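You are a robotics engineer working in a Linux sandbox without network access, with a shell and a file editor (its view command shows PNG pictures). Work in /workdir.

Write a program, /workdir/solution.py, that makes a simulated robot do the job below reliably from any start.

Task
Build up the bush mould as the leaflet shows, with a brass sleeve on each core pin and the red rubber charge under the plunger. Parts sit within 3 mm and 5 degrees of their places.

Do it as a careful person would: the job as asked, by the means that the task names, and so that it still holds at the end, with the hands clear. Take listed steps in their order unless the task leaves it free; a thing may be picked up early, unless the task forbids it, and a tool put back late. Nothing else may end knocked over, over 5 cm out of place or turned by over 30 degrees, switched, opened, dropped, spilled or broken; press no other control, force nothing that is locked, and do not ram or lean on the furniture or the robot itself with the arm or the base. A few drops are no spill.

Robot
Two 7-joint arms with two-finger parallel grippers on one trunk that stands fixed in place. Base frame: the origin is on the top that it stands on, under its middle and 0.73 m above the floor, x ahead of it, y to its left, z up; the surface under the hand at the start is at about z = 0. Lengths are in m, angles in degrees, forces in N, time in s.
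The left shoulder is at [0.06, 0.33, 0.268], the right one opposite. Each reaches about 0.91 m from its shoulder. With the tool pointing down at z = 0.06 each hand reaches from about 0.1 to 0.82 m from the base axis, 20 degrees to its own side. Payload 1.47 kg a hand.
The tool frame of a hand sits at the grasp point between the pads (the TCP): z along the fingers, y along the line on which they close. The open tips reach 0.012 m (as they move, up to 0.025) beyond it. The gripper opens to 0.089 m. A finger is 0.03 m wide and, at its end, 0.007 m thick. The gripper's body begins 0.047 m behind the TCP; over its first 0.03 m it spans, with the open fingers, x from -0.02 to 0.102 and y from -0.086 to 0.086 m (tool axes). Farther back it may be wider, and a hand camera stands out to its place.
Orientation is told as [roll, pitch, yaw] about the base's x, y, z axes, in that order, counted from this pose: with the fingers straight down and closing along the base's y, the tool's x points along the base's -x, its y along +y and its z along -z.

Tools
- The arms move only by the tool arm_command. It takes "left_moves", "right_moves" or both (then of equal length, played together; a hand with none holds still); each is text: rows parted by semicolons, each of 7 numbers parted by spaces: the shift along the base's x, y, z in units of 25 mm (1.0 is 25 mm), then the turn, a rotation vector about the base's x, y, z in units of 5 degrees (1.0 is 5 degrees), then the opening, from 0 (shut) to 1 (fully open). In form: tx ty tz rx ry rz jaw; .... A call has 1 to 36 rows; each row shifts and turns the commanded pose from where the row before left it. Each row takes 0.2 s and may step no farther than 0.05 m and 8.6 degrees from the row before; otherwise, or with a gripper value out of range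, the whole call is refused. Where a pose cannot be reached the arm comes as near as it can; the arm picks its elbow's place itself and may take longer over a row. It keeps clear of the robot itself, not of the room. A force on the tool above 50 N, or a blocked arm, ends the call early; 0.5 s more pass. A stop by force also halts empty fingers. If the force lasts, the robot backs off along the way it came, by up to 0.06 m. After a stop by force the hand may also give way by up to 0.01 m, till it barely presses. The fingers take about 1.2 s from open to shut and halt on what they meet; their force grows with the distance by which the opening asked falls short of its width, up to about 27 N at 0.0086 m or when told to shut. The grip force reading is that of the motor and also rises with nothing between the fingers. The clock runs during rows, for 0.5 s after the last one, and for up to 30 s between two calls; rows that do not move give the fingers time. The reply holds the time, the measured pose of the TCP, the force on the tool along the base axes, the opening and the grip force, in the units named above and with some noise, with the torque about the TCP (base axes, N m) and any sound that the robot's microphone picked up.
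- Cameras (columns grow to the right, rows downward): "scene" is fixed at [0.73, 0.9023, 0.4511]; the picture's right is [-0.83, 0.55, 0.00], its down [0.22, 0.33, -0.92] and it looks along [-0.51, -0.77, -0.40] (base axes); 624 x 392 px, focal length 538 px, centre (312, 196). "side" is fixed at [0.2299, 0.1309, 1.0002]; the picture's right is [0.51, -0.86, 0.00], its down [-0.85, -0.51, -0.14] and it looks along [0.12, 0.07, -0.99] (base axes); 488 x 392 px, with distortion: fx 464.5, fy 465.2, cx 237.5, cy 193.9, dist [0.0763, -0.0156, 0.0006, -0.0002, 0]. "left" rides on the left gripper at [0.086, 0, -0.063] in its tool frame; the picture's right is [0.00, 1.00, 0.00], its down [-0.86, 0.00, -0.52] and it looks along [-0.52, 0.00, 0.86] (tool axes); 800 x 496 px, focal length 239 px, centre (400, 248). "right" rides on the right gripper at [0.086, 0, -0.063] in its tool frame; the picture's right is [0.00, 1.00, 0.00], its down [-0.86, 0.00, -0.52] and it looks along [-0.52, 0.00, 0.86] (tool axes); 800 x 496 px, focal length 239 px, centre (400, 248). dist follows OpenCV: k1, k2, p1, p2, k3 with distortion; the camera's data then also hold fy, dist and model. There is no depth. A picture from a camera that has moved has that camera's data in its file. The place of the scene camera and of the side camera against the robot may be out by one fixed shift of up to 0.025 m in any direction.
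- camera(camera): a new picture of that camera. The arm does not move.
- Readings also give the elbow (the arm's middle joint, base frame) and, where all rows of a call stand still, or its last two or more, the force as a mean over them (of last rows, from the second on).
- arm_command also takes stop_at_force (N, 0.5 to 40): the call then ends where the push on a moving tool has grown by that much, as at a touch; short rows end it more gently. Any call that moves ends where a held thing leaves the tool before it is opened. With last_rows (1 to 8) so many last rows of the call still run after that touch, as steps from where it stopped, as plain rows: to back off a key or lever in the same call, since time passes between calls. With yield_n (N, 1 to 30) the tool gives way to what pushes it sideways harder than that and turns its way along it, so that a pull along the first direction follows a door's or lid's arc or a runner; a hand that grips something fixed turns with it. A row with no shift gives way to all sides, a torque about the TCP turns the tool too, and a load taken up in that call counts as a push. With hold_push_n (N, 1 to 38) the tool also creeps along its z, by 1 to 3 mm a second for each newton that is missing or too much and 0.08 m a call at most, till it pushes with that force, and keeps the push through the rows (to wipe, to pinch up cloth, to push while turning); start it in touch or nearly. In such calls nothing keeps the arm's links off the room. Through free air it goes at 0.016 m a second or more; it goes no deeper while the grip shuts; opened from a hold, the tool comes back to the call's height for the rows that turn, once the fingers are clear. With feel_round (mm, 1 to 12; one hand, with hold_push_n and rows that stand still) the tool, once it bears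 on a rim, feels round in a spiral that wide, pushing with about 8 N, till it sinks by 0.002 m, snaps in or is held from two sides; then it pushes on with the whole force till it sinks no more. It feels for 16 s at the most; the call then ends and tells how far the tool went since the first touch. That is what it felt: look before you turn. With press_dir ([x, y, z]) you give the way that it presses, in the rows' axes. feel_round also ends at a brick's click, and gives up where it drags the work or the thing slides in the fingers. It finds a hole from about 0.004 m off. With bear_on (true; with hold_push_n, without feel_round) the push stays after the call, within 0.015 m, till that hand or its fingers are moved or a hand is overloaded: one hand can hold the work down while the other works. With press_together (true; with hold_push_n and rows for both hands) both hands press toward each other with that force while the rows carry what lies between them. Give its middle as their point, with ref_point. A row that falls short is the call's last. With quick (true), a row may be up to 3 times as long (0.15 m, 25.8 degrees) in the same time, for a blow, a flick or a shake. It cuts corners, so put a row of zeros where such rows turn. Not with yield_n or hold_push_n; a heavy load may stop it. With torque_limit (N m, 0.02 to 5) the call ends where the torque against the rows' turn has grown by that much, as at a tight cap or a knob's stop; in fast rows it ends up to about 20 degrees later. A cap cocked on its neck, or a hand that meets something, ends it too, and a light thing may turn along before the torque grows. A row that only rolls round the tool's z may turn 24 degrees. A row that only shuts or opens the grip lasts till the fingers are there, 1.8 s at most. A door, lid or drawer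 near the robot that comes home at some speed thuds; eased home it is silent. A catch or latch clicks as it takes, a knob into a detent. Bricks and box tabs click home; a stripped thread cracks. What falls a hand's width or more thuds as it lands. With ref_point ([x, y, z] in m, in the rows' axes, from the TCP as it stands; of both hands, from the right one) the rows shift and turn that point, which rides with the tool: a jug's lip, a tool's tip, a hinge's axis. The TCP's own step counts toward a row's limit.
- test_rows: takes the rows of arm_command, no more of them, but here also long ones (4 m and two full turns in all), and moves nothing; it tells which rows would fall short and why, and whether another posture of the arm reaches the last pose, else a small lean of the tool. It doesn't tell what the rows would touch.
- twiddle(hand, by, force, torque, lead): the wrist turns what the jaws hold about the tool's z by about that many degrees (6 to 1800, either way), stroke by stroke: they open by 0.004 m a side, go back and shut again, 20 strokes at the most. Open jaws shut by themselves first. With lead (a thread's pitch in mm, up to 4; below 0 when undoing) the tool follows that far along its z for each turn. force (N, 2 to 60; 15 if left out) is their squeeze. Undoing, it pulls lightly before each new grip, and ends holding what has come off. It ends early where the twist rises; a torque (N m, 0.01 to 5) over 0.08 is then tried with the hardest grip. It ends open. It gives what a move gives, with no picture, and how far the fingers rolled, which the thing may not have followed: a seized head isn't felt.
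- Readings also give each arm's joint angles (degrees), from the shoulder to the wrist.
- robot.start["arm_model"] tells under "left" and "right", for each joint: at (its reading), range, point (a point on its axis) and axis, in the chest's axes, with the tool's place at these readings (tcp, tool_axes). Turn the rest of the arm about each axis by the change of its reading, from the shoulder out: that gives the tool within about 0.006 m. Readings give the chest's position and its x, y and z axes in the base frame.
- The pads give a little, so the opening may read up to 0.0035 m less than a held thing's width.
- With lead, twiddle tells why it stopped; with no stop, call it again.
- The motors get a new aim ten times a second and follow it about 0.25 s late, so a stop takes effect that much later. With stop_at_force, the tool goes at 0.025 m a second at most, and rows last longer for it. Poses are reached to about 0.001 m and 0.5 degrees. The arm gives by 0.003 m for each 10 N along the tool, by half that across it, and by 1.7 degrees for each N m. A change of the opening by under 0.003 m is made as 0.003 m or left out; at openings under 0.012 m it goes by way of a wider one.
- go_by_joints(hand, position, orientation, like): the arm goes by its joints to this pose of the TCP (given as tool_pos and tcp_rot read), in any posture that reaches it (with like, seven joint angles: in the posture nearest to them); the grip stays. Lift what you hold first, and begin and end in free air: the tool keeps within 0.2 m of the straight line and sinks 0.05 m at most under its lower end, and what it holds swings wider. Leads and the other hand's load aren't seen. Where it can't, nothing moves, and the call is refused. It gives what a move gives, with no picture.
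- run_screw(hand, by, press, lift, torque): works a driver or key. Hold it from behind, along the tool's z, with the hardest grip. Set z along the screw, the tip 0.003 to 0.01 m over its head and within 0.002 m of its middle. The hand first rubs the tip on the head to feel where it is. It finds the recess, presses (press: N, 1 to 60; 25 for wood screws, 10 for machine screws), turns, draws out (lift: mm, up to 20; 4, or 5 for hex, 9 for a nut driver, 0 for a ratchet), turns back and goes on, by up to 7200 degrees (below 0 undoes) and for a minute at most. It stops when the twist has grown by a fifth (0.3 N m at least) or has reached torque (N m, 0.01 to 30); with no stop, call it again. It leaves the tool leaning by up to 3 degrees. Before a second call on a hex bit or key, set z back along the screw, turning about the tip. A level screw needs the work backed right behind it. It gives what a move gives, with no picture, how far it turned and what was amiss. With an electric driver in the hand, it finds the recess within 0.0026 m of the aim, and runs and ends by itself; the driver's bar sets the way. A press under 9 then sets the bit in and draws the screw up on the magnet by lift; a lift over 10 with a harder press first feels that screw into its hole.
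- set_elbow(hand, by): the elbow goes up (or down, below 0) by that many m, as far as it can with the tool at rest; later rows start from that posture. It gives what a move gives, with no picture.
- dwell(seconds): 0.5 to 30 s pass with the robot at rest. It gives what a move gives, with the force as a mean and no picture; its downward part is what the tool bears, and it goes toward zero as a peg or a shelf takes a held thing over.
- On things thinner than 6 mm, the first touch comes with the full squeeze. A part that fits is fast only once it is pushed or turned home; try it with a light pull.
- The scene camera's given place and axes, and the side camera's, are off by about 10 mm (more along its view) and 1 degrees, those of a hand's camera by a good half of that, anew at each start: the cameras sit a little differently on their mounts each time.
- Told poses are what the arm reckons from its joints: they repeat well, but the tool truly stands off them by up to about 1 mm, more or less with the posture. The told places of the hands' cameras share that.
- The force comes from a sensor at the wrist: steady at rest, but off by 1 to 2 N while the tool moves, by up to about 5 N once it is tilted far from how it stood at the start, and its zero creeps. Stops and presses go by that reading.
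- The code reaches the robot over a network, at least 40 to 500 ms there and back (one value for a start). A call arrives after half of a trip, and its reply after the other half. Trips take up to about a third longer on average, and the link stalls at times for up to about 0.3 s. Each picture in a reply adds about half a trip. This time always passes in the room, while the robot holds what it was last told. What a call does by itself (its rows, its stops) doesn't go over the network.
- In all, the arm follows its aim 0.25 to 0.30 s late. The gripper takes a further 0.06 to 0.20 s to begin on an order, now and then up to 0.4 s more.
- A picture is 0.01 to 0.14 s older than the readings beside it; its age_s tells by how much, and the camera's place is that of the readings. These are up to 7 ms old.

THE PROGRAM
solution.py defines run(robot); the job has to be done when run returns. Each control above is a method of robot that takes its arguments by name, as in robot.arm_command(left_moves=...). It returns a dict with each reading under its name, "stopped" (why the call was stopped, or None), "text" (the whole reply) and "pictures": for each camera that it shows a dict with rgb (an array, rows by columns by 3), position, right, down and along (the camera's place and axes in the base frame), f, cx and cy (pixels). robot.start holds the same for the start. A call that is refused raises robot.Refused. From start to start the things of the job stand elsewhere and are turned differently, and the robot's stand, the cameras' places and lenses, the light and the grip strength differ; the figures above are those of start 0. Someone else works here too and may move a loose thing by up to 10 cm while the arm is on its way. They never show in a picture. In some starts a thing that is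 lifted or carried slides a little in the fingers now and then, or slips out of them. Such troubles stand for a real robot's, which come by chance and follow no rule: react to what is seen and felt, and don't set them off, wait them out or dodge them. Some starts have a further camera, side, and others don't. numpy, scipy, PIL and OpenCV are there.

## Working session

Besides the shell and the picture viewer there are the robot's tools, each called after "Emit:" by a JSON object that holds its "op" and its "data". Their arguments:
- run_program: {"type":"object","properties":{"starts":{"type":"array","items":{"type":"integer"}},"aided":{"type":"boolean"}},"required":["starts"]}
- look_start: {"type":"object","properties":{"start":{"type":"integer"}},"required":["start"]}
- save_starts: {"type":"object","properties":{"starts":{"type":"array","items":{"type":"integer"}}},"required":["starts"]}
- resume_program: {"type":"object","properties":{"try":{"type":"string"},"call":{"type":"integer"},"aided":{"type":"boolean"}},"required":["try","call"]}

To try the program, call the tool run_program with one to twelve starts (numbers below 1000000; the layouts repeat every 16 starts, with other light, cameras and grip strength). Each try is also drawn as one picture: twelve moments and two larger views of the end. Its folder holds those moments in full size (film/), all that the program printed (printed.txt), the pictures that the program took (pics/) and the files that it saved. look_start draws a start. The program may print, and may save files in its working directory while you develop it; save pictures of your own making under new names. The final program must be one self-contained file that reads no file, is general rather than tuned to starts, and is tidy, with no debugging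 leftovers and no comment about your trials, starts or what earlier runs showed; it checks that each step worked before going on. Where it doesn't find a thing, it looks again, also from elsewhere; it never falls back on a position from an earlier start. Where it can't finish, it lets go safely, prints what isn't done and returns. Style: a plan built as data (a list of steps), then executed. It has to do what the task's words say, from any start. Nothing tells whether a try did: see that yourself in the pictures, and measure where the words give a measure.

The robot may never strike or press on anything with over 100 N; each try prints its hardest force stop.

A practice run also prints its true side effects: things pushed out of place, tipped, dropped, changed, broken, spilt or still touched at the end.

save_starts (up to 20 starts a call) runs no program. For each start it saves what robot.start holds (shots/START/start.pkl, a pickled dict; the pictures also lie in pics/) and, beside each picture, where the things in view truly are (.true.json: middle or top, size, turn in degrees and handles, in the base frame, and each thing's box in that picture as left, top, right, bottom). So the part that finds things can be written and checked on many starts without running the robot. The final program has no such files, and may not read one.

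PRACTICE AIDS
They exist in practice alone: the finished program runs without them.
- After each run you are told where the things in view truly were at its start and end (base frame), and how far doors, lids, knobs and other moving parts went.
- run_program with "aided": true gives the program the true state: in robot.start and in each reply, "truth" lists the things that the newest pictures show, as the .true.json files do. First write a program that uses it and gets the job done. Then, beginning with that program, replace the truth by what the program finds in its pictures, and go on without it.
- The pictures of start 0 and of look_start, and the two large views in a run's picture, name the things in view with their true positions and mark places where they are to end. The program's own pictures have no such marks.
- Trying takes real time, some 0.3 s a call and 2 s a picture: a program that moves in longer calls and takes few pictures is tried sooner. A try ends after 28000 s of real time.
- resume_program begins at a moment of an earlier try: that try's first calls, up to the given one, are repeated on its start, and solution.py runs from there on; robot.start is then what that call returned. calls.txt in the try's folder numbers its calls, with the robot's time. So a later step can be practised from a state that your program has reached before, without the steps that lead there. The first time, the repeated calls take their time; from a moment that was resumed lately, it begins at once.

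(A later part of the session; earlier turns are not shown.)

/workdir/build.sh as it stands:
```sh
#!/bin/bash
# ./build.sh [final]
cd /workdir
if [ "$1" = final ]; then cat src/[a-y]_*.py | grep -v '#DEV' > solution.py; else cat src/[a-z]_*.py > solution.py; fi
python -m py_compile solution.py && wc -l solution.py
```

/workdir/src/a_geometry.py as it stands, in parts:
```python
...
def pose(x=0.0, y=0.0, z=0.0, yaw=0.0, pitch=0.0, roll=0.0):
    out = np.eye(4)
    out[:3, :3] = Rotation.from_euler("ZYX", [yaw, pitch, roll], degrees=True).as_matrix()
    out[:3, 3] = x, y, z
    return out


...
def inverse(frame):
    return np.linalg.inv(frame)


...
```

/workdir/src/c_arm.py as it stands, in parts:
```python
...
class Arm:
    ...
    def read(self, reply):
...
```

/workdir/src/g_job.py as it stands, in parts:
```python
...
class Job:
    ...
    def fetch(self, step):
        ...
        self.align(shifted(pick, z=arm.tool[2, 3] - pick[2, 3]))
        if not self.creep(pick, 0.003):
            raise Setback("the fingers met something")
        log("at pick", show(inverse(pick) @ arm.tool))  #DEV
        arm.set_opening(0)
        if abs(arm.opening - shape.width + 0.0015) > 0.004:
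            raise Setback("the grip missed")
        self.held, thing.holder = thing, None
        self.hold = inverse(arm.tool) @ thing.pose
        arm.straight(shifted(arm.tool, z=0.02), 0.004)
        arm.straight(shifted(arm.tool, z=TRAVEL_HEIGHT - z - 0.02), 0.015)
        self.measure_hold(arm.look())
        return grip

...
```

```bash
cd /workdir; grep -v '^    ' runs/007_start3/log.txt | cut -c1-190; sed -n '/core pin 1/,/core pin 2/p' runs/007_start3/log.txt | grep '^    ' | cut -c1-170
```

```text
found base (483.4 205.1 0.0 | 39.5 0.0 0.0) [0.7, 0.27, 0.26]
found transfer pot (619.0 -98.0 -0.0 | 175.0 0.0 0.0) [0.7, 0.34, 0.28]
found pin block (374.5 42.2 0.0 | 175.8 0.0 0.0) [0.49, 0.17, 0.09]
found cavity plate (671.7 200.3 -0.0 | 86.5 0.0 0.0) [0.68, 0.3, 0.29]
found rubber charge (476.3 -63.1 0.0 | 139.9 0.0 0.0) [0.63, 0.23, 0.2]
found plunger (547.0 40.3 -0.0 | -0.5 0.0 0.0) [0.48, 0.26, 0.26]
found brass sleeve (355.8 133.4 0.0 | -0.0 0.0 -0.0) [0.58, 0.57, 0.53, 0.18, 0.17]
found brass sleeve (292.5 153.1 0.0 | -0.0 0.0 0.0) [0.57, 0.53, 0.18, 0.17]
found brass sleeve (226.5 73.5 0.0 | -0.0 0.0 -0.0) [0.53, 0.18, 0.17]
mount (-2.8 -1.5 5.9 | 0.3 -0.1 -0.0) leaflet (590.0 -286.8 -0.0 | -178.7 0.0 0.0)
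calibrated left 5 (-3.1 -1.5 5.9 | 0.4 -0.1 -0.1) (483.1 205.8 -0.0 | 39.5 -0.0 -0.0) 0.85
==== core pin 1
grip left 0.02 (0.0 0.0 52.2 | 0.0 0.0 0.0) 285 120 0.024 0
locate pin block 0.008 [(0.56, '(374.1 43.0 0.0 | 175.8 0.0 0.0)')]
close (417.7 62.8 4.0 | 175.8 0.0 0.0) (417.5 63.9 4.0 | 175.8 0.0 0.0) 0.80
at pick (0.0 0.0 -0.7 | -0.1 -0.1 0.2)
hold [ 0.01  0.18 -0.52] [-0.02  0.19  0.  ] 0.67
hold [ 0.03 -0.06 -0.05] [ 0.01  0.16 -0.  ] 0.72
locate base 0.008 [(0.58, '(483.1 205.7 0.0 | 39.6 0.0 0.0)')]
hold [ 0.05  0.09 -0.08] [-0.02  0.2   0.  ] 0.71
base (483.0 205.7 0.0 | 39.5 0.0 0.0) 0.78
at mouth (-0.1 -0.2 -0.2 | -0.2 -0.1 -0.0)
underside at 0.0106
placed (482.8 205.7 -0.0 | 39.5 0.0 0.0) 0.79 (0.0 0.0 0.6 | 0.0 0.0 0.0) 0.75
==== core pin 2
grip left 0.01 (0.0 0.0 52.2 | 0.0 0.0 0.0) 330 150 0.024 0
locate pin block 0.008 [(0.55, '(374.1 42.8 0.0 | 175.7 0.0 0.0)')]
close (375.8 65.8 4.0 | 175.7 0.0 0.0) (375.5 66.2 4.0 | 175.7 0.0 0.0) 0.76
at pick (0.1 -0.4 0.2 | 0.0 -0.1 -0.1)
hold [-0.06  0.05 -1.07] [-0.03  0.05 -0.  ] 0.78
hold [-0.03  0.02 -0.05] [-0.02 -0.07  0.  ] 0.71
locate base 0.008 [(0.76, '(482.8 205.5 0.0 | 39.5 0.0 0.0)')]
hold [ 0.05 -0.09  0.01] [ 0.02  0.15 -0.  ] 0.74
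base (482.8 205.9 0.0 | 39.5 0.0 0.0) 0.87
at mouth (-0.0 0.0 0.1 | 0.1 -0.1 -0.2)
underside at 0.0112
placed (483.1 205.8 0.0 | 39.5 0.0 0.0) 0.85 (0.0 0.0 0.2 | -0.0 0.0 -0.0) 0.66
==== core pin 3
grip left 0.01 (0.0 0.0 52.2 | 0.0 0.0 0.0) 315 150 0.024 0
locate pin block 0.008 [(0.69, '(374.2 42.8 -0.0 | 175.8 0.0 0.0)')]
close (334.0 68.8 4.0 | 175.8 0.0 0.0) (333.7 69.1 4.0 | 175.8 0.0 0.0) 0.74
at pick (0.0 -0.4 0.3 | -0.1 -0.1 0.2)
hold [-0.08  0.19 -0.92] [-0.   -0.07  0.  ] 0.69
hold [ 0.   -0.04 -0.39] [-0.04  0.11  0.  ] 0.80
locate base 0.008 [(0.71, '(483.0 205.7 0.0 | 39.5 0.0 0.0)')]
hold [ 0.03 -0.04 -0.04] [-0.03  0.13 -0.  ] 0.71
base (483.0 206.1 0.0 | 39.5 0.0 0.0) 0.86
at mouth (-0.1 0.2 -0.2 | -0.1 -0.2 -0.1)
underside at 0.0111
placed (482.7 205.9 -0.0 | 39.6 0.0 0.0) 0.85 (-0.0 -0.0 0.2 | 0.0 -0.0 -0.0) 0.69
==== sleeve 1
grip left 0.93 (0.0 0.0 34.3 | 0.0 0.0 0.0) 150 180 0.03 0
locate brass sleeve 0.008 [(0.67, '(355.5 134.0 0.0 | 0.0 0.0 -0.0)')]
close (355.5 134.0 0.0 | -0.0 0.0 0.0) (355.3 134.1 -0.0 | 0.0 0.0 -0.0) 0.83
at pick (0.6 0.6 0.3 | -0.1 0.2 0.2)
hold [-0.13  0.5  -1.18] [ 0.02  0.02 -0.  ] 0.67
hold [-0.11 -0.02 -0.24] [ 0.01 -0.14  0.  ] 0.68
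locate base 0.008 [(0.4, '(483.1 205.9 0.0 | 39.6 0.0 0.0)')]
locate base 0.13 [(0.4, '(483.1 205.9 -0.0 | 39.6 0.0 0.0)'), (0.18, '(457.2 184.4 0.0 | 39.6 0.0 0.0)')]
hold [-0.07  0.28  0.23] [ 0.   -0.06 -0.  ] 0.69
base (482.9 206.1 0.0 | 39.6 0.0 0.0) 0.79
at mouth (0.1 -0.0 0.6 | -0.3 -0.2 0.0)
underside at 0.0295
placed (482.9 206.1 0.0 | 39.6 0.0 0.0) 0.79 (-0.0 -0.1 0.9 | -0.0 -0.0 0.0) 0.83
==== sleeve 2
grip left 0.92 (0.0 0.0 34.3 | 0.0 0.0 0.0) 150 180 0.03 0
locate brass sleeve 0.008 [(0.7, '(292.6 153.7 0.0 | 0.0 0.0 0.0)')]
close (292.6 153.7 0.0 | -0.0 0.0 0.0) (291.9 153.7 0.0 | 0.0 0.0 -0.0) 0.83
at pick (-0.1 0.5 0.1 | 0.0 0.0 -0.1)
hold [-0.12  0.82 -1.07] [ 0.03 -0.07 -0.  ] 0.69
hold [-0.1   0.35 -0.13] [-0.02 -0.24 -0.  ] 0.70
locate base 0.008 [(0.41, '(483.0 205.7 -0.0 | 39.6 0.0 0.0)')]
locate base 0.13 [(0.42, '(483.0 205.7 0.0 | 39.6 0.0 0.0)'), (0.16, '(456.7 183.9 -0.0 | 39.5 0.0 0.0)')]
hold [-0.08  0.04  0.08] [-0.01 -0.12 -0.  ] 0.72
base (483.2 206.0 0.0 | 39.5 0.0 0.0) 0.78
at mouth (0.2 -0.3 -0.1 | -0.1 0.4 0.2)
underside at 0.0291
placed (483.2 205.9 -0.0 | 39.6 0.0 0.0) 0.77 (-0.0 -0.1 1.1 | -0.0 -0.0 0.0) 0.77
==== sleeve 3
grip left 0.92 (0.0 0.0 34.3 | 0.0 0.0 0.0) 120 180 0.03 0
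locate brass sleeve 0.008 [(0.65, '(226.3 73.7 -0.0 | 0.0 0.0 0.0)')]
close (226.3 73.7 -0.0 | -0.0 0.0 0.0) (226.0 74.3 0.0 | 0.0 0.0 0.0) 0.81
at pick (0.6 -0.7 -0.1 | 0.0 -0.2 -0.1)
hold [-0.19 -0.02 -1.58] [-0.03 -0.13  0.  ] 0.69
Traceback (most recent call last):
  File "solution.py", line 1261, in run
  File "solution.py", line 1219, in run
  File "solution.py", line 1178, in set_down
  File "solution.py", line 998, in go
<run_path>.Setback: no free route

    82.0 l (417.9 62.2 124.1 | 100.9 -0.1 -0.2) F[-0.1, -0.1, 0.0] T[0.02, -0.02, 0.01] w24.0 g0 j[15, 131, -41] 
    view 14
    85.3 l (418.0 62.8 84.5 | 100.9 0.1 0.3) F[-0.2, -0.3, 0.1] T[0.04, -0.02, 0.02] w24.0 g0 j[15, 132, -40] 
    view 15
    86.8 l (417.3 63.9 84.6 | 100.9 -0.1 -0.2) F[-0.1, -0.1, 0.0] T[0.02, -0.01, 0.01] w24.0 g0 j[15, 133, -40] 
    89.8 l (417.5 63.9 56.9 | 100.9 -0.1 -0.2) F[-0.1, -0.4, 0.1] T[0.05, -0.01, 0.02] w24.0 g0 j[14, 134, -38] 
    91.6 l (417.5 63.9 56.9 | 100.4 -0.1 -0.2) F[-0.2, -0.3, 0.2] T[0.04, 0.02, 0.01] w10.0 g28 j[14, 134, -39] 
    93.7 l (417.2 64.2 76.4 | 100.4 -0.1 -0.2) F[-0.1, -0.3, -0.2] T[0.04, -0.02, 0.0] w10.0 g28 j[15, 133, -40] 
    95.7 l (417.6 64.1 150.8 | 100.4 -0.1 -0.2) F[-0.1, -0.2, -0.2] T[0.03, -0.01, 0.01] w10.0 g28 j[15, 129, -42] 
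    view 16
    98.0 l (456.7 184.3 150.4 | 84.6 -0.3 0.1) F[-0.2, -0.3, -0.3] T[0.05, -0.03, 0.0] w10.0 g28 j[7, 134, -75] 
    view 17
    99.8 l (457.3 184.1 150.1 | 83.8 -0.4 -0.4) F[-0.1, -0.2, -0.3] T[0.02, -0.02, 0.0] w10.0 g28 j[7, 134, -76] 
    103.2 l (457.2 183.4 92.4 | 84.3 -0.4 -0.4) F[0.0, -0.3, -0.3] T[0.04, -0.01, 0.01] w10.0 g28 j[7, 138, -74] 
    view 18
    105.3 l (457.2 184.1 83.5 | 84.4 -0.8 -0.2) F[-0.3, -0.3, -0.1] T[0.05, -0.03, 0.01] w10.0 g28 j[7, 138, -73] 
    109.3 l (456.1 184.5 62.9 | 83.9 -0.5 -0.3) F[-0.6, 0.2, 0.4] T[0.04, 0.0, 0.01] w10.0 g28 j[7, 139, -74] stopped in row 17 (left hand): the force on the tool changed
    110.5 l (456.2 184.6 62.9 | 83.9 -0.5 -0.3) F[-0.5, -0.2, 0.2] T[0.03, -0.01, 0.01] w10.0 g28 j[7, 139, -74] 
    112.2 l (456.6 184.0 62.8 | 83.9 -0.5 -0.3) F[-0.2, -0.2, 0.2] T[0.03, -0.02, 0.0] w17.6 g0 j[7, 139, -74] 
    114.4 l (456.8 184.1 103.6 | 83.9 -0.5 -0.3) F[-0.2, -0.3, 0.0] T[0.04, -0.02, 0.0] w17.6 g0 j[7, 137, -75] 
    view 19
    115.9 l (456.7 184.1 123.4 | 83.9 -0.5 0.0) F[-0.2, -0.1, 0.0] T[0.02, -0.03, 0.0] w17.6 g0 j[7, 136, -75] 
```

```bash
cd /workdir; python - <<'E'
s=open('src/g_job.py').read()
s=s.replace("self.hold = inverse(arm.tool) @ thing.pose\n","self.hold = inverse(arm.tool) @ thing.pose @ pose(yaw=grip.pick_turn)\n")
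open('src/g_job.py','w').write(s)
E
./build.sh
```

```text
1264 solution.py
```

Emit:
{"op": "run_program", "data": {"starts": [3,8,6]}}

```text
start 3: the program ran to its end; ended at 614 s after 331 calls; force stops 0; side effects: tm ram is still touched; picture: runs/008_start3/film.png
truly, at the start (base frame, m): mould base middle [0.482, 0.206, 0.014], turned -140.0 degrees; core pin middle [0.417, 0.063, 0.026], turned 86.0 degrees; core pin middle [0.375, 0.066, 0.026], turned 86.0 degrees; core pin middle [0.333, 0.069, 0.026], turned 86.0 degrees; guide pin middle [0.4, 0.018, 0.036], turned 86.0 degrees; guide pin middle [0.344, 0.022, 0.036], turned 86.0 degrees; brass sleeve middle [0.355, 0.134, 0.013], turned -12.0 degrees; brass sleeve middle [0.226, 0.074, 0.013], turned -95.0 degrees; brass sleeve middle [0.292, 0.154, 0.013], turned -74.0 degrees; cavity plate middle [0.67, 0.201, 0.013], turned -93.0 degrees; transfer pot middle [0.618, -0.097, 0.012], turned -5.0 degrees; rubber charge middle [0.475, -0.062, 0.006], turned 140.0 degrees; mould plunger middle [0.546, 0.041, 0.014], turned -1.0 degrees; pin block middle [0.374, 0.043, 0.009], turned 176.0 degrees; mould leaflet middle [0.59, -0.279, 0.133], turned -179.0 degrees
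truly, at the end (base frame, m): mould base middle [0.482, 0.206, 0.014], turned -140.0 degrees; core pin middle [0.456, 0.184, 0.032], turned 143.0 degrees; core pin middle [0.482, 0.206, 0.032], turned 129.0 degrees; core pin middle [0.508, 0.228, 0.032], turned 142.0 degrees; guide pin middle [0.428, 0.163, 0.042], turned 96.0 degrees; guide pin middle [0.534, 0.25, 0.042], turned 96.0 degrees; brass sleeve middle [0.456, 0.184, 0.041], turned 61.0 degrees; brass sleeve middle [0.507, 0.21, 0.036], turned -6.0 degrees; brass sleeve middle [0.482, 0.206, 0.041], turned -3.0 degrees; cavity plate middle [0.48, 0.207, 0.053], turned 40.0 degrees; transfer pot middle [0.479, 0.207, 0.078], turned 40.0 degrees; rubber charge middle [0.485, 0.209, 0.078], turned -141.0 degrees; mould plunger middle [0.483, 0.208, 0.108], turned 40.0 degrees; pin block middle [0.374, 0.043, 0.009], turned 176.0 degrees; mould leaflet middle [0.59, -0.279, 0.133], turned -179.0 degrees; rubber puck middle [0.9, 0.125, 0.006], turned 90.0 degrees
_run(robot)
    ~~~~~~~~^^^^^^^
  File "solution.py", line 1219, in run
    job.set_down(step, job.fetch(step))
    ~~~~~~~~~~~~^^^^^^^^^^^^^^^^^^^^^^^
  File "solution.py", line 1180, in set_down
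    raise Setback("something is in the part's way")
<run_path>.Setback: something is in the part's way

start 8: the program ran to its end; ended at 469 s after 235 calls; force stops 0; side effects: tm cavity is still touched; picture: runs/008_start8/film.png
truly, at the start (base frame, m): mould base middle [0.384, 0.418, 0.014], turned 68.0 degrees; core pin middle [0.266, 0.237, 0.026], turned 120.0 degrees; core pin middle [0.229, 0.216, 0.026], turned 120.0 degrees; core pin middle [0.193, 0.194, 0.026], turned 120.0 degrees; guide pin middle [0.277, 0.19, 0.036], turned 120.0 degrees; guide pin middle [0.228, 0.162, 0.036], turned 120.0 degrees; brass sleeve middle [0.334, 0.113, 0.013], turned -42.0 degrees; brass sleeve middle [0.447, 0.266, 0.013], turned 105.0 degrees; brass sleeve middle [0.444, 0.315, 0.013], turned -42.0 degrees; cavity plate middle [0.537, 0.398, 0.013], turned -132.0 degrees; transfer pot middle [0.671, 0.358, 0.012], turned 79.0 degrees; rubber charge middle [0.536, 0.17, 0.006], turned 39.0 degrees; mould plunger middle [0.377, 0.598, 0.014], turned 61.0 degrees; mould leaflet middle [0.674, 0.065, 0.133], turned -134.0 degrees; pin block middle [0.241, 0.196, 0.009], turned -150.0 degrees; rubber puck middle [0.619, 0.583, 0.006], turned 135.0 degrees
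truly, at the end (base frame, m): mould base middle [0.384, 0.418, 0.014], turned 68.0 degrees; core pin middle [0.371, 0.387, 0.032], turned 171.0 degrees; core pin middle [0.384, 0.418, 0.032], turned -151.0 degrees; core pin middle [0.397, 0.45, 0.032], turned -154.0 degrees; guide pin middle [0.358, 0.354, 0.042], turned 141.0 degrees; guide pin middle [0.41, 0.482, 0.042], turned -142.0 degrees; brass sleeve middle [0.397, 0.45, 0.041], turned 71.0 degrees; brass sleeve middle [0.384, 0.419, 0.041], turned 179.0 degrees; brass sleeve middle [0.371, 0.387, 0.041], turned -2.0 degrees; cavity plate middle [0.587, 0.425, 0.013], turned -134.0 degrees; transfer pot middle [0.671, 0.358, 0.012], turned 79.0 degrees; rubber charge middle [0.536, 0.17, 0.006], turned 39.0 degrees; mould plunger middle [0.377, 0.598, 0.014], turned 61.0 degrees; rubber puck middle [0.661, 0.541, 0.006], turned 135.0 degrees; rubber puck middle [0.704, 0.499, 0.006], turned 135.0 degrees; rubber puck middle [0.619, 0.583, 0.006], turned 135.0 degrees
n run
    real_run(robot)
    ~~~~~~~~^^^^^^^
  File "solution.py", line 1219, in run
    job.set_down(step, job.fetch(step))
                       ~~~~~~~~~^^^^^^
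  File "solution.py", line 1140, in fetch
    raise Setback("the fingers met something")
<run_path>.Setback: the fingers met something

start 6: the program ran to its end; ended at 652 s after 332 calls; force stops 0; side effects: none; picture: runs/008_start6/film.png
truly, at the start (base frame, m): mould base middle [0.579, 0.043, 0.014], turned 89.0 degrees; core pin middle [0.405, 0.08, 0.026], turned 103.0 degrees; core pin middle [0.364, 0.071, 0.026], turned 103.0 degrees; core pin middle [0.323, 0.062, 0.026], turned 103.0 degrees; guide pin middle [0.402, 0.032, 0.036], turned 103.0 degrees; guide pin middle [0.347, 0.02, 0.036], turned 103.0 degrees; brass sleeve middle [0.589, -0.089, 0.013], turned 141.0 degrees; brass sleeve middle [0.479, -0.052, 0.013], turned -138.0 degrees; brass sleeve middle [0.334, 0.139, 0.013], turned -31.0 degrees; cavity plate middle [0.736, 0.079, 0.013], turned 175.0 degrees; transfer pot middle [0.748, -0.027, 0.012], turned 168.0 degrees; rubber charge middle [0.711, 0.274, 0.006], turned -107.0 degrees; mould plunger middle [0.57, 0.251, 0.014], turned 26.0 degrees; pin block middle [0.369, 0.049, 0.009], turned -167.0 degrees; mould leaflet middle [0.673, -0.219, 0.133], turned -178.0 degrees
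truly, at the end (base frame, m): mould base middle [0.579, 0.043, 0.014], turned 89.0 degrees; core pin middle [0.578, 0.009, 0.032], turned 140.0 degrees; core pin middle [0.579, 0.043, 0.032], turned 75.0 degrees; core pin middle [0.58, 0.077, 0.032], turned 91.0 degrees; guide pin middle [0.579, -0.026, 0.042], turned 134.0 degrees; guide pin middle [0.58, 0.112, 0.042], turned 137.0 degrees; brass sleeve middle [0.579, 0.009, 0.041], turned 7.0 degrees; brass sleeve middle [0.579, 0.042, 0.041], turned 176.0 degrees; brass sleeve middle [0.58, 0.077, 0.041], turned -92.0 degrees; cavity plate middle [0.579, 0.043, 0.041], turned 89.0 degrees; transfer pot middle [0.58, 0.044, 0.066], turned 89.0 degrees; rubber charge middle [0.581, 0.041, 0.065], turned 89.0 degrees; mould plunger middle [0.581, 0.044, 0.084], turned -91.0 degrees
```

```bash
cd /workdir; echo; sed -n '/sleeve 3/,/guide pin 1/p' runs/008_start3/log.txt | cut -c1-150; echo; sed -n '/cavity plate$/,/Trace/p' runs/008_start8/log.txt | cut -c1-170
```

```text
==== sleeve 3
grip left 0.92 (0.0 0.0 34.3 | 0.0 0.0 0.0) 120 180 0.03 0
    291.9 l (225.7 73.4 122.5 | 120.0 0.3 -0.1) F[-0.2, -0.3, 0.5] T[0.04, -0.02, -0.01] w30.0 g0 j[20, 158, -11] 
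    view 44
locate brass sleeve 0.008 [(0.67, '(226.4 74.0 0.0 | 0.0 0.0 0.0)')]
    295.7 l (227.1 73.5 62.7 | 120.1 -0.3 -0.1) F[-0.4, -0.4, 0.3] T[0.06, -0.05, 0.0] w30.0 g0 j[22, 161, -9] 
    view 45
close (226.4 74.0 0.0 | -0.0 0.0 0.0) (226.3 74.0 -0.0 | 0.0 0.0 0.0) 0.82
    297.2 l (226.1 74.3 62.9 | 120.1 0.2 0.4) F[-0.3, -0.5, 0.5] T[0.07, -0.04, -0.01] w30.0 g0 j[22, 162, -11] 
    298.4 l (226.5 73.3 62.5 | 119.6 -0.3 -0.1) F[-0.2, -0.2, 0.5] T[0.02, -0.03, 0.0] w30.0 g0 j[22, 161, -10] 
    301.4 l (226.7 74.7 34.3 | 120.1 0.2 -0.1) F[-0.2, -0.3, 0.4] T[0.04, -0.02, -0.01] w30.0 g0 j[23, 163, -7] 
at pick (-0.4 -0.7 -0.0 | -0.1 0.2 0.1)
    303.3 l (226.8 74.6 34.4 | 120.1 0.2 -0.1) F[-0.2, -0.4, 0.6] T[0.05, -0.03, 0.0] w15.6 g28 j[23, 163, -7] 
    305.5 l (226.5 74.9 54.2 | 120.1 0.2 -0.1) F[-0.4, -0.4, 0.1] T[0.05, -0.05, -0.01] w15.6 g28 j[22, 162, -9] 
    307.7 l (227.2 74.6 132.5 | 120.1 0.2 -0.1) F[-0.4, -0.3, 0.1] T[0.04, -0.04, 0.0] w15.6 g27 j[19, 158, -12] 
    view 46
hold [-0.19 -0.16 -1.41] [-0.02 -0.17  0.  ] 0.68
    311.8 l (508.2 228.3 130.9 | -140.3 0.4 -0.1) F[-0.5, -0.5, 0.3] T[0.08, -0.06, -0.01] w15.6 g28 j[7, 128, 54] 
    view 47
hold [ 0.02 -0.27  0.13] [0.02 0.03 0.  ] 0.68
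locate base 0.008 [(0.3, '(478.0 201.6 0.0 | 39.6 0.0 0.0)')]
locate base 0.13 [(0.3, '(478.0 201.6 0.0 | 39.6 0.0 0.0)'), (0.13, '(502.2 221.5 0.0 | 39.6 0.0 0.0)')]
    315.6 l (504.2 223.3 130.6 | -140.3 0.4 -0.1) F[-0.3, -0.2, 0.1] T[0.03, -0.04, 0.0] w15.6 g28 j[7, 128, 54] 
    318.0 l (504.2 223.1 98.5 | -140.3 0.4 -0.1) F[-0.4, -0.3, 0.3] T[0.04, -0.05, 0.0] w15.6 g28 j[7, 130, 55] 
    view 48
hold [-0.11  0.   -0.05] [ 0.01 -0.28  0.  ] 0.74
base (478.2 201.8 0.0 | 39.6 0.0 0.0) 0.50
    320.1 l (504.1 223.1 89.2 | -140.3 0.4 -0.1) F[-0.3, -0.5, 0.0] T[0.07, -0.03, 0.0] w15.6 g28 j[7, 130, 55] 
    321.3 l (504.7 224.5 89.1 | -140.3 0.4 -0.1) F[-0.3, -0.5, 0.3] T[0.06, -0.04, -0.01] w15.6 g28 j[7, 130, 55] 
    322.6 l (504.0 223.3 89.0 | -140.3 0.9 -0.0) F[-0.4, -0.6, 0.0] T[0.09, -0.04, -0.01] w15.6 g28 j[7, 131, 56] 
at mouth (-0.4 0.2 0.1 | 0.0 0.3 -0.1)
    324.4 l (504.2 223.6 87.1 | -140.3 0.9 -0.0) F[-0.3, -0.6, 0.9] T[0.05, -0.05, 0.0] w14.8 g28 j[7, 131, 56] stopped in row 6 (left hand): the forc
underside at 0.054
    326.0 l (504.4 223.3 87.0 | -140.2 0.8 0.1) F[-0.4, 0.0, 1.3] T[0.06, -0.04, 0.0] w14.8 g28 j[7, 131, 56] stopped in row 5 (left hand): the force 
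underside at 0.0539
    327.7 l (504.0 223.2 87.0 | -140.2 0.9 0.1) F[-0.2, -0.4, 0.9] T[0.06, -0.05, -0.01] w14.8 g28 j[6, 131, 56] stopped in row 5 (left hand): the for
underside at 0.0539
    328.9 l (504.3 223.3 87.1 | -140.2 0.4 -0.1) F[-0.5, -0.5, 0.7] T[0.08, -0.08, 0.0] w14.8 g28 j[7, 130, 55] 
    330.3 l (504.3 223.3 87.1 | -140.2 0.4 -0.1) F[-0.4, -0.6, 0.4] T[0.09, -0.06, 0.0] w24.0 g0 j[7, 130, 55] 
    332.0 l (503.9 223.4 102.8 | -140.2 0.4 -0.1) F[-0.4, -0.6, 0.4] T[0.09, -0.04, -0.01] w24.0 g0 j[7, 130, 55] 
    view 49
placed (478.2 201.8 -0.0 | 39.6 0.0 0.0) 0.41 (0.0 -0.0 -4.5 | 0.0 0.0 0.0) 0.31
    333.7 l (503.6 223.6 123.4 | -140.2 0.4 -0.1) F[-0.4, -0.6, 0.4] T[0.08, -0.04, -0.01] w24.0 g0 j[7, 129, 54] 
==== guide pin 1

==== cavity plate
grip left 0.05 (0.0 0.0 31.3 | 0.0 0.0 0.0) 180 180 0.068 0
    458.5 l (536.7 398.9 123.0 | -132.1 -0.1 0.4) F[0.0, 0.5, 0.0] T[-0.08, 0.0, 0.0] w68.0 g0 j[-25, 123, 35] 
    view 62
locate cavity plate 0.008 [(0.42, '(537.0 398.6 -0.0 | 47.7 0.0 0.0)')]
locate cavity plate 0.13 [(0.42, '(537.0 398.6 0.0 | 47.7 0.0 0.0)'), (0.15, '(514.1 373.5 0.0 | 47.7 0.0 0.0)')]
    463.5 l (536.7 398.9 63.8 | -132.4 0.2 -0.2) F[0.2, 0.3, 0.2] T[-0.06, 0.04, -0.02] w68.0 g0 j[-22, 125, 32] 
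    view 63
close (537.0 398.6 0.0 | 47.7 0.0 0.0) (537.3 398.7 0.0 | 48.4 0.0 0.0) 0.06471454899866622
    465.2 l (537.9 398.5 63.9 | -131.9 0.2 -0.2) F[0.1, 0.2, 0.0] T[-0.04, 0.02, -0.02] w68.0 g0 j[-22, 125, 32] 
    466.6 l (536.4 398.3 63.8 | -131.4 -0.2 0.0) F[0.1, 0.3, 0.0] T[-0.06, 0.02, 0.0] w68.0 g0 j[-22, 125, 32] 
    469.1 l (537.7 398.5 44.6 | -131.4 -0.1 0.2) F[-0.1, 1.4, 1.7] T[-0.09, -0.02, 0.02] w68.0 g0 j[-21, 125, 31] stopped in row 9 (left hand): the force on the tool chan
Traceback (most recent call last):
```

```bash
cd /workdir; sed -n '/==== cavity plate$/,$p' runs/008_start6/log.txt | grep -v 'view' | cut -c1-135
```

```text
==== cavity plate
grip left 0.26 (1.7 0.0 32.9 | 0.0 7.0 0.0) 0 0 0.068 0
    428.0 l (733.2 81.2 123.9 | 175.1 6.9 0.0) F[0.0, 0.5, 0.2] T[-0.06, 0.01, -0.01] w68.4 g0 j[-8, 57, 14] 
locate cavity plate 0.008 [(0.44, '(735.4 79.8 0.0 | 175.1 0.0 0.0)')]
    432.1 l (733.7 80.0 65.2 | 175.1 6.9 0.0) F[-0.1, 0.4, 0.2] T[-0.05, 0.0, 0.0] w68.4 g0 j[-8, 60, 14] 
close (735.4 79.8 0.0 | 175.1 0.0 0.0) (735.5 79.9 0.0 | 175.1 0.0 0.0) 0.77
    435.6 l (733.5 79.9 33.5 | 175.1 6.9 0.0) F[0.0, 0.3, 0.2] T[-0.04, 0.02, -0.01] w68.4 g0 j[-7, 61, 14] 
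at pick (-0.2 0.1 -0.6 | 0.0 -0.1 -0.0)
    437.5 l (734.3 80.0 34.0 | 175.0 6.9 0.1) F[-0.4, -0.5, 0.8] T[0.09, 0.33, 0.0] w53.9 g27 j[-7, 60, 14] 
    439.8 l (733.7 80.0 53.2 | 175.1 6.9 0.1) F[0.0, 0.5, -4.9] T[-0.07, 0.03, -0.02] w53.9 g27 j[-7, 60, 14] 
    442.1 l (733.6 80.7 130.7 | 175.1 6.9 0.1) F[-0.1, 0.3, -4.9] T[-0.03, 0.0, -0.01] w53.9 g27 j[-7, 56, 14] 
hold [ 1.05  0.64 -0.97] [ 0.04 -0.03  0.03] 0.68
    445.8 l (488.0 47.5 132.5 | 89.3 7.2 0.0) F[0.1, 0.2, -4.8] T[-0.01, 0.0, -0.01] w53.9 g27 j[14, 119, -62] 
hold [ 0.09 -0.22 -0.49] [-0.09 -0.77  0.25] 0.57
locate base 0.008 [(0.25, '(578.9 44.4 -0.0 | 88.8 0.0 0.0)')]
locate base 0.13 [(0.25, '(578.9 44.4 0.0 | 88.8 0.0 0.0)'), (0.11, '(579.8 78.6 -0.0 | 88.4 0.0 0.0)')]
    451.7 l (669.4 45.4 131.5 | 88.9 6.7 -0.1) F[-0.2, 0.3, -4.8] T[-0.03, -0.04, 0.0] w53.9 g27 j[8, 70, -68] 
hold [-0.08  0.21  0.52] [-0.05  0.88 -0.26] 0.65
locate base 0.008 [(0.27, '(578.1 44.6 -0.0 | 89.3 0.0 0.0)')]
locate base 0.13 [(0.27, '(578.1 44.6 0.0 | 89.3 0.0 0.0)'), (0.14, '(577.5 10.8 -0.0 | 89.3 0.0 0.0)')]
    457.1 l (579.0 46.3 131.9 | 88.9 7.1 0.2) F[0.1, 0.4, -4.8] T[-0.04, 0.0, -0.01] w53.9 g27 j[10, 98, -66] 
    458.8 l (578.6 45.9 119.1 | 89.4 6.7 -0.1) F[-0.1, 0.3, -4.8] T[-0.02, -0.02, 0.0] w53.9 g27 j[10, 99, -65] 
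hold [-0.   -0.03  0.05] [ 0.09 -0.14  0.  ] 0.76
    460.9 l (578.7 46.8 110.6 | 88.9 6.9 0.4) F[0.0, 0.3, -4.9] T[-0.02, -0.01, 0.0] w53.9 g27 j[10, 100, -66] 
    462.2 l (578.4 46.9 109.6 | 89.3 7.0 -0.3) F[-0.4, 0.3, -5.0] T[-0.03, -0.07, 0.02] w53.9 g27 j[10, 100, -65] 
    463.5 l (579.0 46.0 109.7 | 89.4 6.9 0.4) F[-0.1, 0.3, -4.9] T[-0.03, -0.01, 0.0] w53.9 g27 j[10, 99, -65] 
at mouth (0.5 -0.3 0.4 | -0.3 -0.1 -0.3)
    471.2 l (578.9 45.9 62.0 | 89.0 6.9 0.1) F[-0.8, -0.1, -3.1] T[-0.16, 0.05, 0.05] w53.9 g26 j[10, 101, -65] stopped in row 36 (left
underside at 0.029
    472.5 l (578.8 45.9 62.0 | 89.0 7.0 0.1) F[-0.8, 0.1, -2.0] T[0.13, 0.08, 0.05] w53.9 g27 j[10, 101, -66] 
    474.0 l (579.0 46.9 62.0 | 88.9 7.0 0.1) F[0.0, 0.3, 0.1] T[-0.04, 0.0, -0.01] w61.6 g0 j[10, 101, -66] 
    476.3 l (579.3 46.8 105.5 | 89.0 7.0 0.1) F[0.1, 0.3, 0.0] T[-0.04, 0.01, -0.01] w61.6 g0 j[11, 100, -65] 
placed (578.7 44.7 0.0 | 89.2 0.0 0.0) 0.82 (-0.0 -0.1 0.6 | -0.1 0.0 0.2) 0.87
    477.9 l (578.9 46.4 124.6 | 89.0 7.0 0.1) F[0.1, 0.3, 0.0] T[-0.05, 0.0, -0.01] w61.6 g0 j[11, 99, -65] 
==== transfer pot
grip left 1.66 (15.5 0.0 33.2 | 0.0 14.0 0.0) 0 0 0.068 0
    481.6 l (732.7 -21.2 126.5 | 167.8 14.1 -0.1) F[0.0, 0.3, 0.0] T[-0.03, 0.01, -0.01] w67.5 g0 j[-9, 49, 15] 
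locate transfer pot 0.008 [(0.79, '(747.7 -25.3 0.0 | 167.8 0.0 0.0)')]
    485.9 l (732.5 -22.6 63.7 | 167.7 14.1 -0.2) F[0.0, 0.0, 0.0] T[0.01, 0.01, 0.0] w67.5 g0 j[-8, 52, 16] 
close (747.7 -25.3 0.0 | 167.8 0.0 0.0) (747.3 -25.5 0.0 | 167.7 0.0 0.0) 0.87
    487.4 l (732.6 -22.5 63.8 | 167.8 13.8 0.2) F[-0.1, 0.1, 0.3] T[-0.01, 0.0, -0.01] w67.5 g0 j[-8, 51, 15] 
    488.7 l (732.1 -21.6 63.8 | 167.8 13.8 0.2) F[0.0, 0.3, 0.0] T[-0.04, 0.01, -0.02] w67.5 g0 j[-8, 52, 15] 
    492.0 l (732.3 -22.9 33.1 | 167.7 14.1 -0.2) F[0.3, 0.2, 0.1] T[-0.02, 0.05, -0.01] w67.5 g0 j[-8, 52, 16] 
at pick (0.2 0.7 0.2 | 0.0 0.1 0.2)
    493.9 l (732.3 -23.0 33.1 | 167.7 14.1 -0.2) F[-0.1, 0.2, 1.1] T[0.1, 0.33, -0.01] w53.9 g26 j[-8, 52, 16] 
    496.0 l (731.8 -22.7 53.1 | 167.7 13.9 -0.2) F[0.3, 0.3, -4.4] T[-0.02, 0.12, -0.03] w53.9 g26 j[-8, 52, 16] 
    498.3 l (731.7 -22.8 131.2 | 167.7 13.9 -0.2) F[0.0, 0.2, -4.3] T[0.0, 0.09, -0.02] w53.9 g26 j[-8, 48, 16] 
hold [ 0.68  1.28 -0.29] [-0.05 -0.19 -0.01] 0.84
    501.8 l (489.7 62.0 131.0 | 89.0 14.3 -0.4) F[0.4, 0.2, -4.4] T[0.04, 0.03, -0.02] w53.9 g26 j[15, 124, -74] 
hold [-0.09 -0.02 -0.07] [0.13 0.07 0.02] 0.86
locate base 0.008 [(0.06, '(582.5 44.4 0.0 | 93.2 0.0 0.0)')]
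locate base 0.13 [(0.23, '(512.1 82.0 0.0 | 89.2 0.0 0.0)'), (0.19, '(474.7 83.1 0.0 | 89.1 0.0 0.0)')]
    508.7 l (669.1 59.4 131.9 | 89.0 14.5 -0.4) F[0.1, 0.3, -4.2] T[0.04, 0.0, -0.01] w53.9 g27 j[11, 78, -75] 
hold [ 0.02  0.03 -0.  ] [ 0.06 -0.01  0.01] 0.86
locate base 0.008 [(0.08, '(568.0 43.9 -0.0 | 89.1 0.0 0.0)')]
locate base 0.13 [(0.23, '(686.2 78.8 0.0 | 89.5 0.0 0.0)'), (0.1, '(579.0 86.4 0.0 | 89.2 0.0 0.0)')]
    515.1 l (579.0 60.1 131.4 | 89.1 14.1 0.2) F[0.4, 0.3, -4.3] T[0.04, 0.04, -0.02] w53.9 g27 j[13, 104, -74] 
    516.8 l (580.3 60.2 117.8 | 89.5 14.4 -0.0) F[0.3, 0.3, -4.3] T[0.04, 0.02, -0.01] w53.9 g27 j[13, 104, -74] 
hold [ 0.   -0.01  0.01] [-0.04 -0.   -0.02] 0.90
    518.7 l (578.8 60.0 110.8 | 89.0 14.3 0.0) F[0.3, 0.4, -4.1] T[0.03, 0.02, -0.02] w53.9 g26 j[14, 105, -75] 
    520.0 l (579.7 60.5 109.3 | 89.1 14.3 0.0) F[0.3, 0.3, -4.2] T[0.03, 0.02, -0.01] w53.9 g27 j[14, 105, -75] 
    521.3 l (579.5 60.4 109.0 | 88.9 13.9 -0.4) F[0.2, 0.4, -4.3] T[0.02, 0.02, -0.01] w53.9 g26 j[13, 105, -74] 
at mouth (-0.2 -0.1 0.6 | 0.2 -0.3 0.2)
    525.9 l (579.4 60.4 87.0 | 89.5 14.2 -0.0) F[-0.2, -0.1, -2.3] T[-0.19, 0.01, -0.1] w53.9 g26 j[12, 106, -76] stopped in row 20 (le
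underside at 0.0544
    527.1 l (579.4 60.3 87.0 | 89.5 14.3 0.0) F[-0.5, 0.8, -2.1] T[-0.2, 0.01, -0.07] w53.9 g27 j[12, 106, -76] 
    528.6 l (579.4 60.3 86.8 | 89.5 14.2 -0.0) F[0.2, 0.2, 0.1] T[-0.02, 0.02, -0.01] w61.6 g0 j[12, 106, -76] 
    530.9 l (579.5 60.2 131.3 | 89.5 14.2 -0.0) F[0.3, 0.3, 0.1] T[-0.03, 0.03, -0.02] w61.6 g0 j[12, 104, -74] 
placed (579.4 45.3 0.0 | 89.6 0.0 0.0) 0.66 (0.0 -0.1 0.3 | 0.0 0.2 0.1) 0.79
    532.6 l (579.5 60.2 131.1 | 89.5 14.2 -0.0) F[0.4, 0.2, 0.0] T[-0.02, 0.04, -0.03] w61.6 g0 j[12, 104, -74] 
==== rubber charge
grip left 0.58 (0.0 0.0 30.3 | 0.0 0.0 0.0) 180 0 0.036 0
    538.7 l (710.2 275.0 124.1 | -108.5 0.2 0.0) F[0.4, 0.3, 0.2] T[-0.05, 0.05, -0.01] w35.6 g0 j[-24, 74, 67] 
locate rubber charge 0.008 [(0.7, '(710.6 275.1 0.0 | 72.6 0.0 0.0)')]
    543.3 l (710.6 274.4 48.9 | -107.5 0.3 0.1) F[0.3, 0.3, 0.4] T[-0.04, 0.04, -0.01] w35.6 g0 j[-24, 77, 66] 
close (710.6 275.1 -0.0 | 72.6 0.0 0.0) (710.3 274.6 0.0 | 72.7 0.0 0.0) 0.72
    544.7 l (710.5 274.6 48.7 | -107.0 -0.4 0.2) F[0.1, 0.5, 0.3] T[-0.08, 0.02, -0.01] w35.6 g0 j[-23, 77, 66] 
    546.0 l (709.5 275.5 48.8 | -107.5 -0.1 -0.2) F[0.1, 0.4, 0.3] T[-0.06, 0.01, 0.0] w35.6 g0 j[-24, 77, 66] 
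    548.5 l (710.1 274.6 31.6 | -107.5 0.3 0.0) F[0.3, 0.3, 0.2] T[-0.05, 0.04, -0.01] w35.6 g0 j[-23, 77, 66] 
at pick (-0.1 -0.2 -1.3 | 0.2 0.3 0.0)
    550.4 l (710.2 274.7 31.7 | -107.4 0.3 0.0) F[0.4, 0.4, 0.4] T[-0.02, 0.03, -0.01] w21.1 g27 j[-23, 77, 66] 
    552.5 l (710.3 273.7 51.2 | -107.3 0.2 0.0) F[0.4, 0.3, 0.0] T[-0.05, 0.06, -0.01] w21.1 g26 j[-24, 77, 67] 
    554.8 l (710.4 274.2 129.0 | -107.3 0.2 0.0) F[0.4, 0.3, -0.1] T[-0.05, 0.06, -0.01] w21.1 g27 j[-25, 73, 68] 
hold [-3.5   0.62  2.44] [-0.04 -1.02 -0.28] 0.72
    560.6 l (580.2 42.0 138.3 | 89.4 1.1 -0.1) F[0.2, 0.4, 0.0] T[-0.06, 0.04, -0.01] w21.1 g26 j[7, 94, -60] 
hold [-0.16  0.08  0.48] [-0.04 -0.51 -0.04] 0.76
locate base 0.008 [(0.21, '(579.5 45.6 0.0 | 89.7 0.0 0.0)')]
locate base 0.13 [(0.22, '(578.1 45.7 0.0 | 89.3 0.0 0.0)'), (0.08, '(579.4 16.6 -0.0 | 89.7 0.0 0.0)')]
    568.7 l (580.1 42.1 137.1 | 88.9 1.8 0.0) F[0.2, 0.3, 0.0] T[-0.05, 0.03, -0.01] w21.1 g27 j[7, 94, -61] 
    570.4 l (580.1 42.0 124.4 | 89.4 1.8 0.0) F[0.2, 0.5, 0.2] T[-0.07, 0.03, -0.01] w21.1 g27 j[7, 95, -60] 
hold [0.62 0.02 0.13] [ 0.   -0.68 -0.11] 0.70
base (579.1 45.4 0.0 | 89.8 0.0 0.0) 0.75
    572.5 l (580.2 43.4 116.4 | 89.4 2.6 0.1) F[0.2, 0.1, 0.0] T[-0.01, 0.02, 0.0] w21.1 g27 j[8, 96, -61] 
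    573.7 l (579.1 43.0 115.4 | 88.9 2.7 -0.6) F[0.2, 0.5, 0.0] T[-0.06, 0.03, -0.01] w21.1 g27 j[8, 97, -62] 
    575.0 l (580.1 43.4 116.2 | 89.4 2.6 0.1) F[0.1, 0.4, 0.0] T[-0.06, 0.01, -0.01] w21.1 g27 j[8, 96, -61] 
at mouth (-0.3 -0.2 -0.4 | -0.1 0.1 -0.2)
    577.5 l (580.6 42.6 105.3 | 89.4 2.6 0.1) F[0.1, 0.2, -0.1] T[-0.02, 0.01, 0.0] w21.1 g27 j[8, 97, -61] 
underside at 0.0705
    578.8 l (580.6 42.6 105.4 | 89.4 2.6 0.1) F[0.2, 0.3, 0.1] T[-0.04, 0.02, 0.0] w21.1 g28 j[8, 97, -61] 
    580.5 l (580.6 42.6 105.3 | 89.4 2.6 0.1) F[0.2, 0.2, 0.2] T[-0.03, 0.02, -0.01] w30.4 g0 j[8, 97, -61] 
    582.2 l (580.2 43.3 129.4 | 89.4 2.6 0.1) F[0.2, 0.5, 0.0] T[-0.07, 0.02, -0.01] w30.4 g0 j[8, 95, -61] 
placed (579.5 45.4 0.0 | 89.5 0.0 0.0) 0.75 (0.0 -0.0 0.0 | 0.0 0.0 -0.0) 0.0
    583.9 l (580.2 43.3 129.3 | 89.4 2.6 0.1) F[0.2, 0.4, -0.1] T[-0.06, 0.03, -0.01] w30.4 g0 j[8, 95, -61] 
==== plunger
grip left 0.06 (0.0 0.0 38.0 | 0.0 0.0 0.0) 180 0 0.056 0
    588.2 l (569.5 252.1 122.5 | -153.6 -0.4 0.0) F[0.3, 0.3, 0.2] T[-0.04, 0.04, -0.01] w56.3 g0 j[-15, 115, 31] 
locate plunger 0.008 [(0.37, '(567.1 251.3 0.0 | 26.2 0.0 0.0)')]
locate plunger 0.13 [(0.42, '(568.3 251.9 0.0 | 26.2 0.0 0.0)'), (0.13, '(532.3 363.4 0.0 | 0.1 0.0 0.0)')]
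    592.6 l (568.2 252.3 64.0 | -153.7 0.0 -0.1) F[0.1, 0.4, 0.3] T[-0.07, 0.02, 0.0] w56.3 g0 j[-16, 118, 29] 
close (568.3 251.9 0.0 | 26.2 0.0 0.0) (568.0 251.7 0.0 | 26.2 0.0 0.0) 0.69
    594.1 l (568.3 252.2 64.1 | -153.7 0.0 -0.1) F[0.0, 0.3, 0.4] T[-0.04, 0.01, 0.0] w56.3 g0 j[-16, 118, 29] 
    595.4 l (568.0 250.7 64.1 | -154.2 0.0 0.0) F[0.2, 0.5, 0.2] T[-0.07, 0.03, -0.01] w56.3 g0 j[-16, 118, 28] 
    598.3 l (568.2 251.5 38.0 | -153.7 0.0 0.0) F[0.3, 0.4, 0.3] T[-0.06, 0.04, -0.01] w56.3 g0 j[-15, 118, 28] 
at pick (0.1 0.2 -0.0 | -0.1 0.0 0.0)
    599.9 l (567.6 252.5 38.4 | -153.7 0.1 0.0) F[0.5, 0.3, 0.8] T[-0.03, -0.07, -0.03] w42.0 g27 j[-15, 118, 28] 
    602.0 l (568.2 252.3 57.9 | -153.7 0.1 0.0) F[0.2, 0.3, -2.2] T[-0.04, 0.03, -0.01] w42.0 g27 j[-16, 118, 28] 
    604.3 l (568.0 252.5 135.8 | -153.7 0.0 0.0) F[0.3, 0.2, -2.4] T[-0.03, 0.05, -0.01] w42.0 g26 j[-17, 115, 31] 
hold [-0.22 -0.32 -0.32] [-0.14 -0.19 -0.26] 0.82
    608.9 l (489.7 45.4 140.5 | 89.6 0.3 0.0) F[0.2, 0.4, -2.2] T[-0.06, 0.04, -0.01] w42.0 g27 j[6, 114, -56] 
hold [-0.21  0.38  0.21] [-0.05 -0.07 -0.61] 0.72
locate base 0.008 [(0.21, '(578.9 45.3 0.0 | 89.4 0.0 0.0)')]
locate base 0.13 [(0.21, '(578.9 45.3 0.0 | 89.4 0.0 0.0)'), (0.1, '(578.6 16.8 0.0 | 89.4 0.0 0.0)')]
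    619.0 l (669.6 44.6 140.5 | 89.2 0.4 -0.4) F[0.0, 0.3, -2.2] T[-0.05, 0.0, -0.01] w42.0 g27 j[2, 64, -65] 
hold [-0.19 -0.24  0.76] [-0.16  0.78  0.19] 0.73
locate base 0.008 [(0.24, '(578.9 45.0 0.0 | 89.6 0.0 0.0)')]
locate base 0.13 [(0.24, '(578.9 45.0 0.0 | 89.6 0.0 0.0)'), (0.12, '(578.5 16.2 -0.0 | 89.6 0.0 0.0)')]
    628.4 l (580.2 45.0 142.9 | 89.0 -0.3 -0.1) F[0.3, 0.4, -2.2] T[-0.05, 0.05, -0.01] w42.0 g26 j[3, 93, -61] 
    630.1 l (580.9 44.5 129.6 | 89.0 -0.3 -0.1) F[0.2, 0.3, -2.2] T[-0.04, 0.04, 0.0] w42.0 g26 j[4, 94, -61] 
hold [ 0.06  0.07 -0.45] [-0.15 -0.72 -0.27] 0.73
    632.2 l (579.9 44.8 119.3 | 88.5 -0.2 -0.8) F[0.1, 0.3, -2.1] T[-0.04, 0.02, 0.0] w42.0 g26 j[4, 96, -61] 
    633.5 l (579.9 44.9 119.6 | 88.5 0.5 -0.6) F[0.2, 0.1, -2.2] T[-0.01, 0.04, 0.0] w42.0 g26 j[4, 96, -61] 
at mouth (-0.0 0.3 0.0 | 0.2 0.2 0.1)
    636.5 l (579.9 44.5 109.2 | 89.2 0.2 -0.4) F[-0.2, 0.3, -1.4] T[-0.02, 0.03, -0.01] w42.0 g27 j[4, 96, -61] stopped in row 12 (left
underside at 0.0706
    637.8 l (579.9 44.6 109.2 | 89.2 0.3 -0.4) F[0.2, 0.4, -1.7] T[-0.02, 0.02, -0.01] w42.0 g27 j[4, 96, -61] 
    639.3 l (579.9 44.6 109.1 | 89.2 0.3 -0.4) F[0.1, 0.1, 0.3] T[-0.01, 0.01, -0.01] w50.4 g0 j[4, 96, -61] 
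    641.4 l (579.9 44.5 148.6 | 89.2 0.3 -0.4) F[0.2, 0.3, 0.3] T[-0.04, 0.03, -0.01] w50.4 g0 j[4, 94, -61] 
placed (580.1 45.2 0.0 | 89.5 0.0 0.0) 0.69 (0.6 -0.1 -0.7 | -0.2 -0.1 -0.1) 0.87
    643.1 l (579.9 44.5 148.5 | 89.2 0.2 -0.4) F[0.3, 0.1, 0.3] T[-0.02, 0.05, -0.01] w50.4 g0 j[4, 94, -61] 
    651.1 l (187.2 602.3 400.2 | -115.2 0.0 0.0) F[0.3, 0.1, 0.0] T[-0.01, 0.05, -0.01] w50.4 g0 j[-24, 117, 17] 
    652.0 l (187.2 602.3 400.3 | -115.2 -0.1 0.0) F[0.3, 0.2, 0.0] T[-0.03, 0.05, -0.01] w50.4 g0 j[-24, 117, 17] 
```

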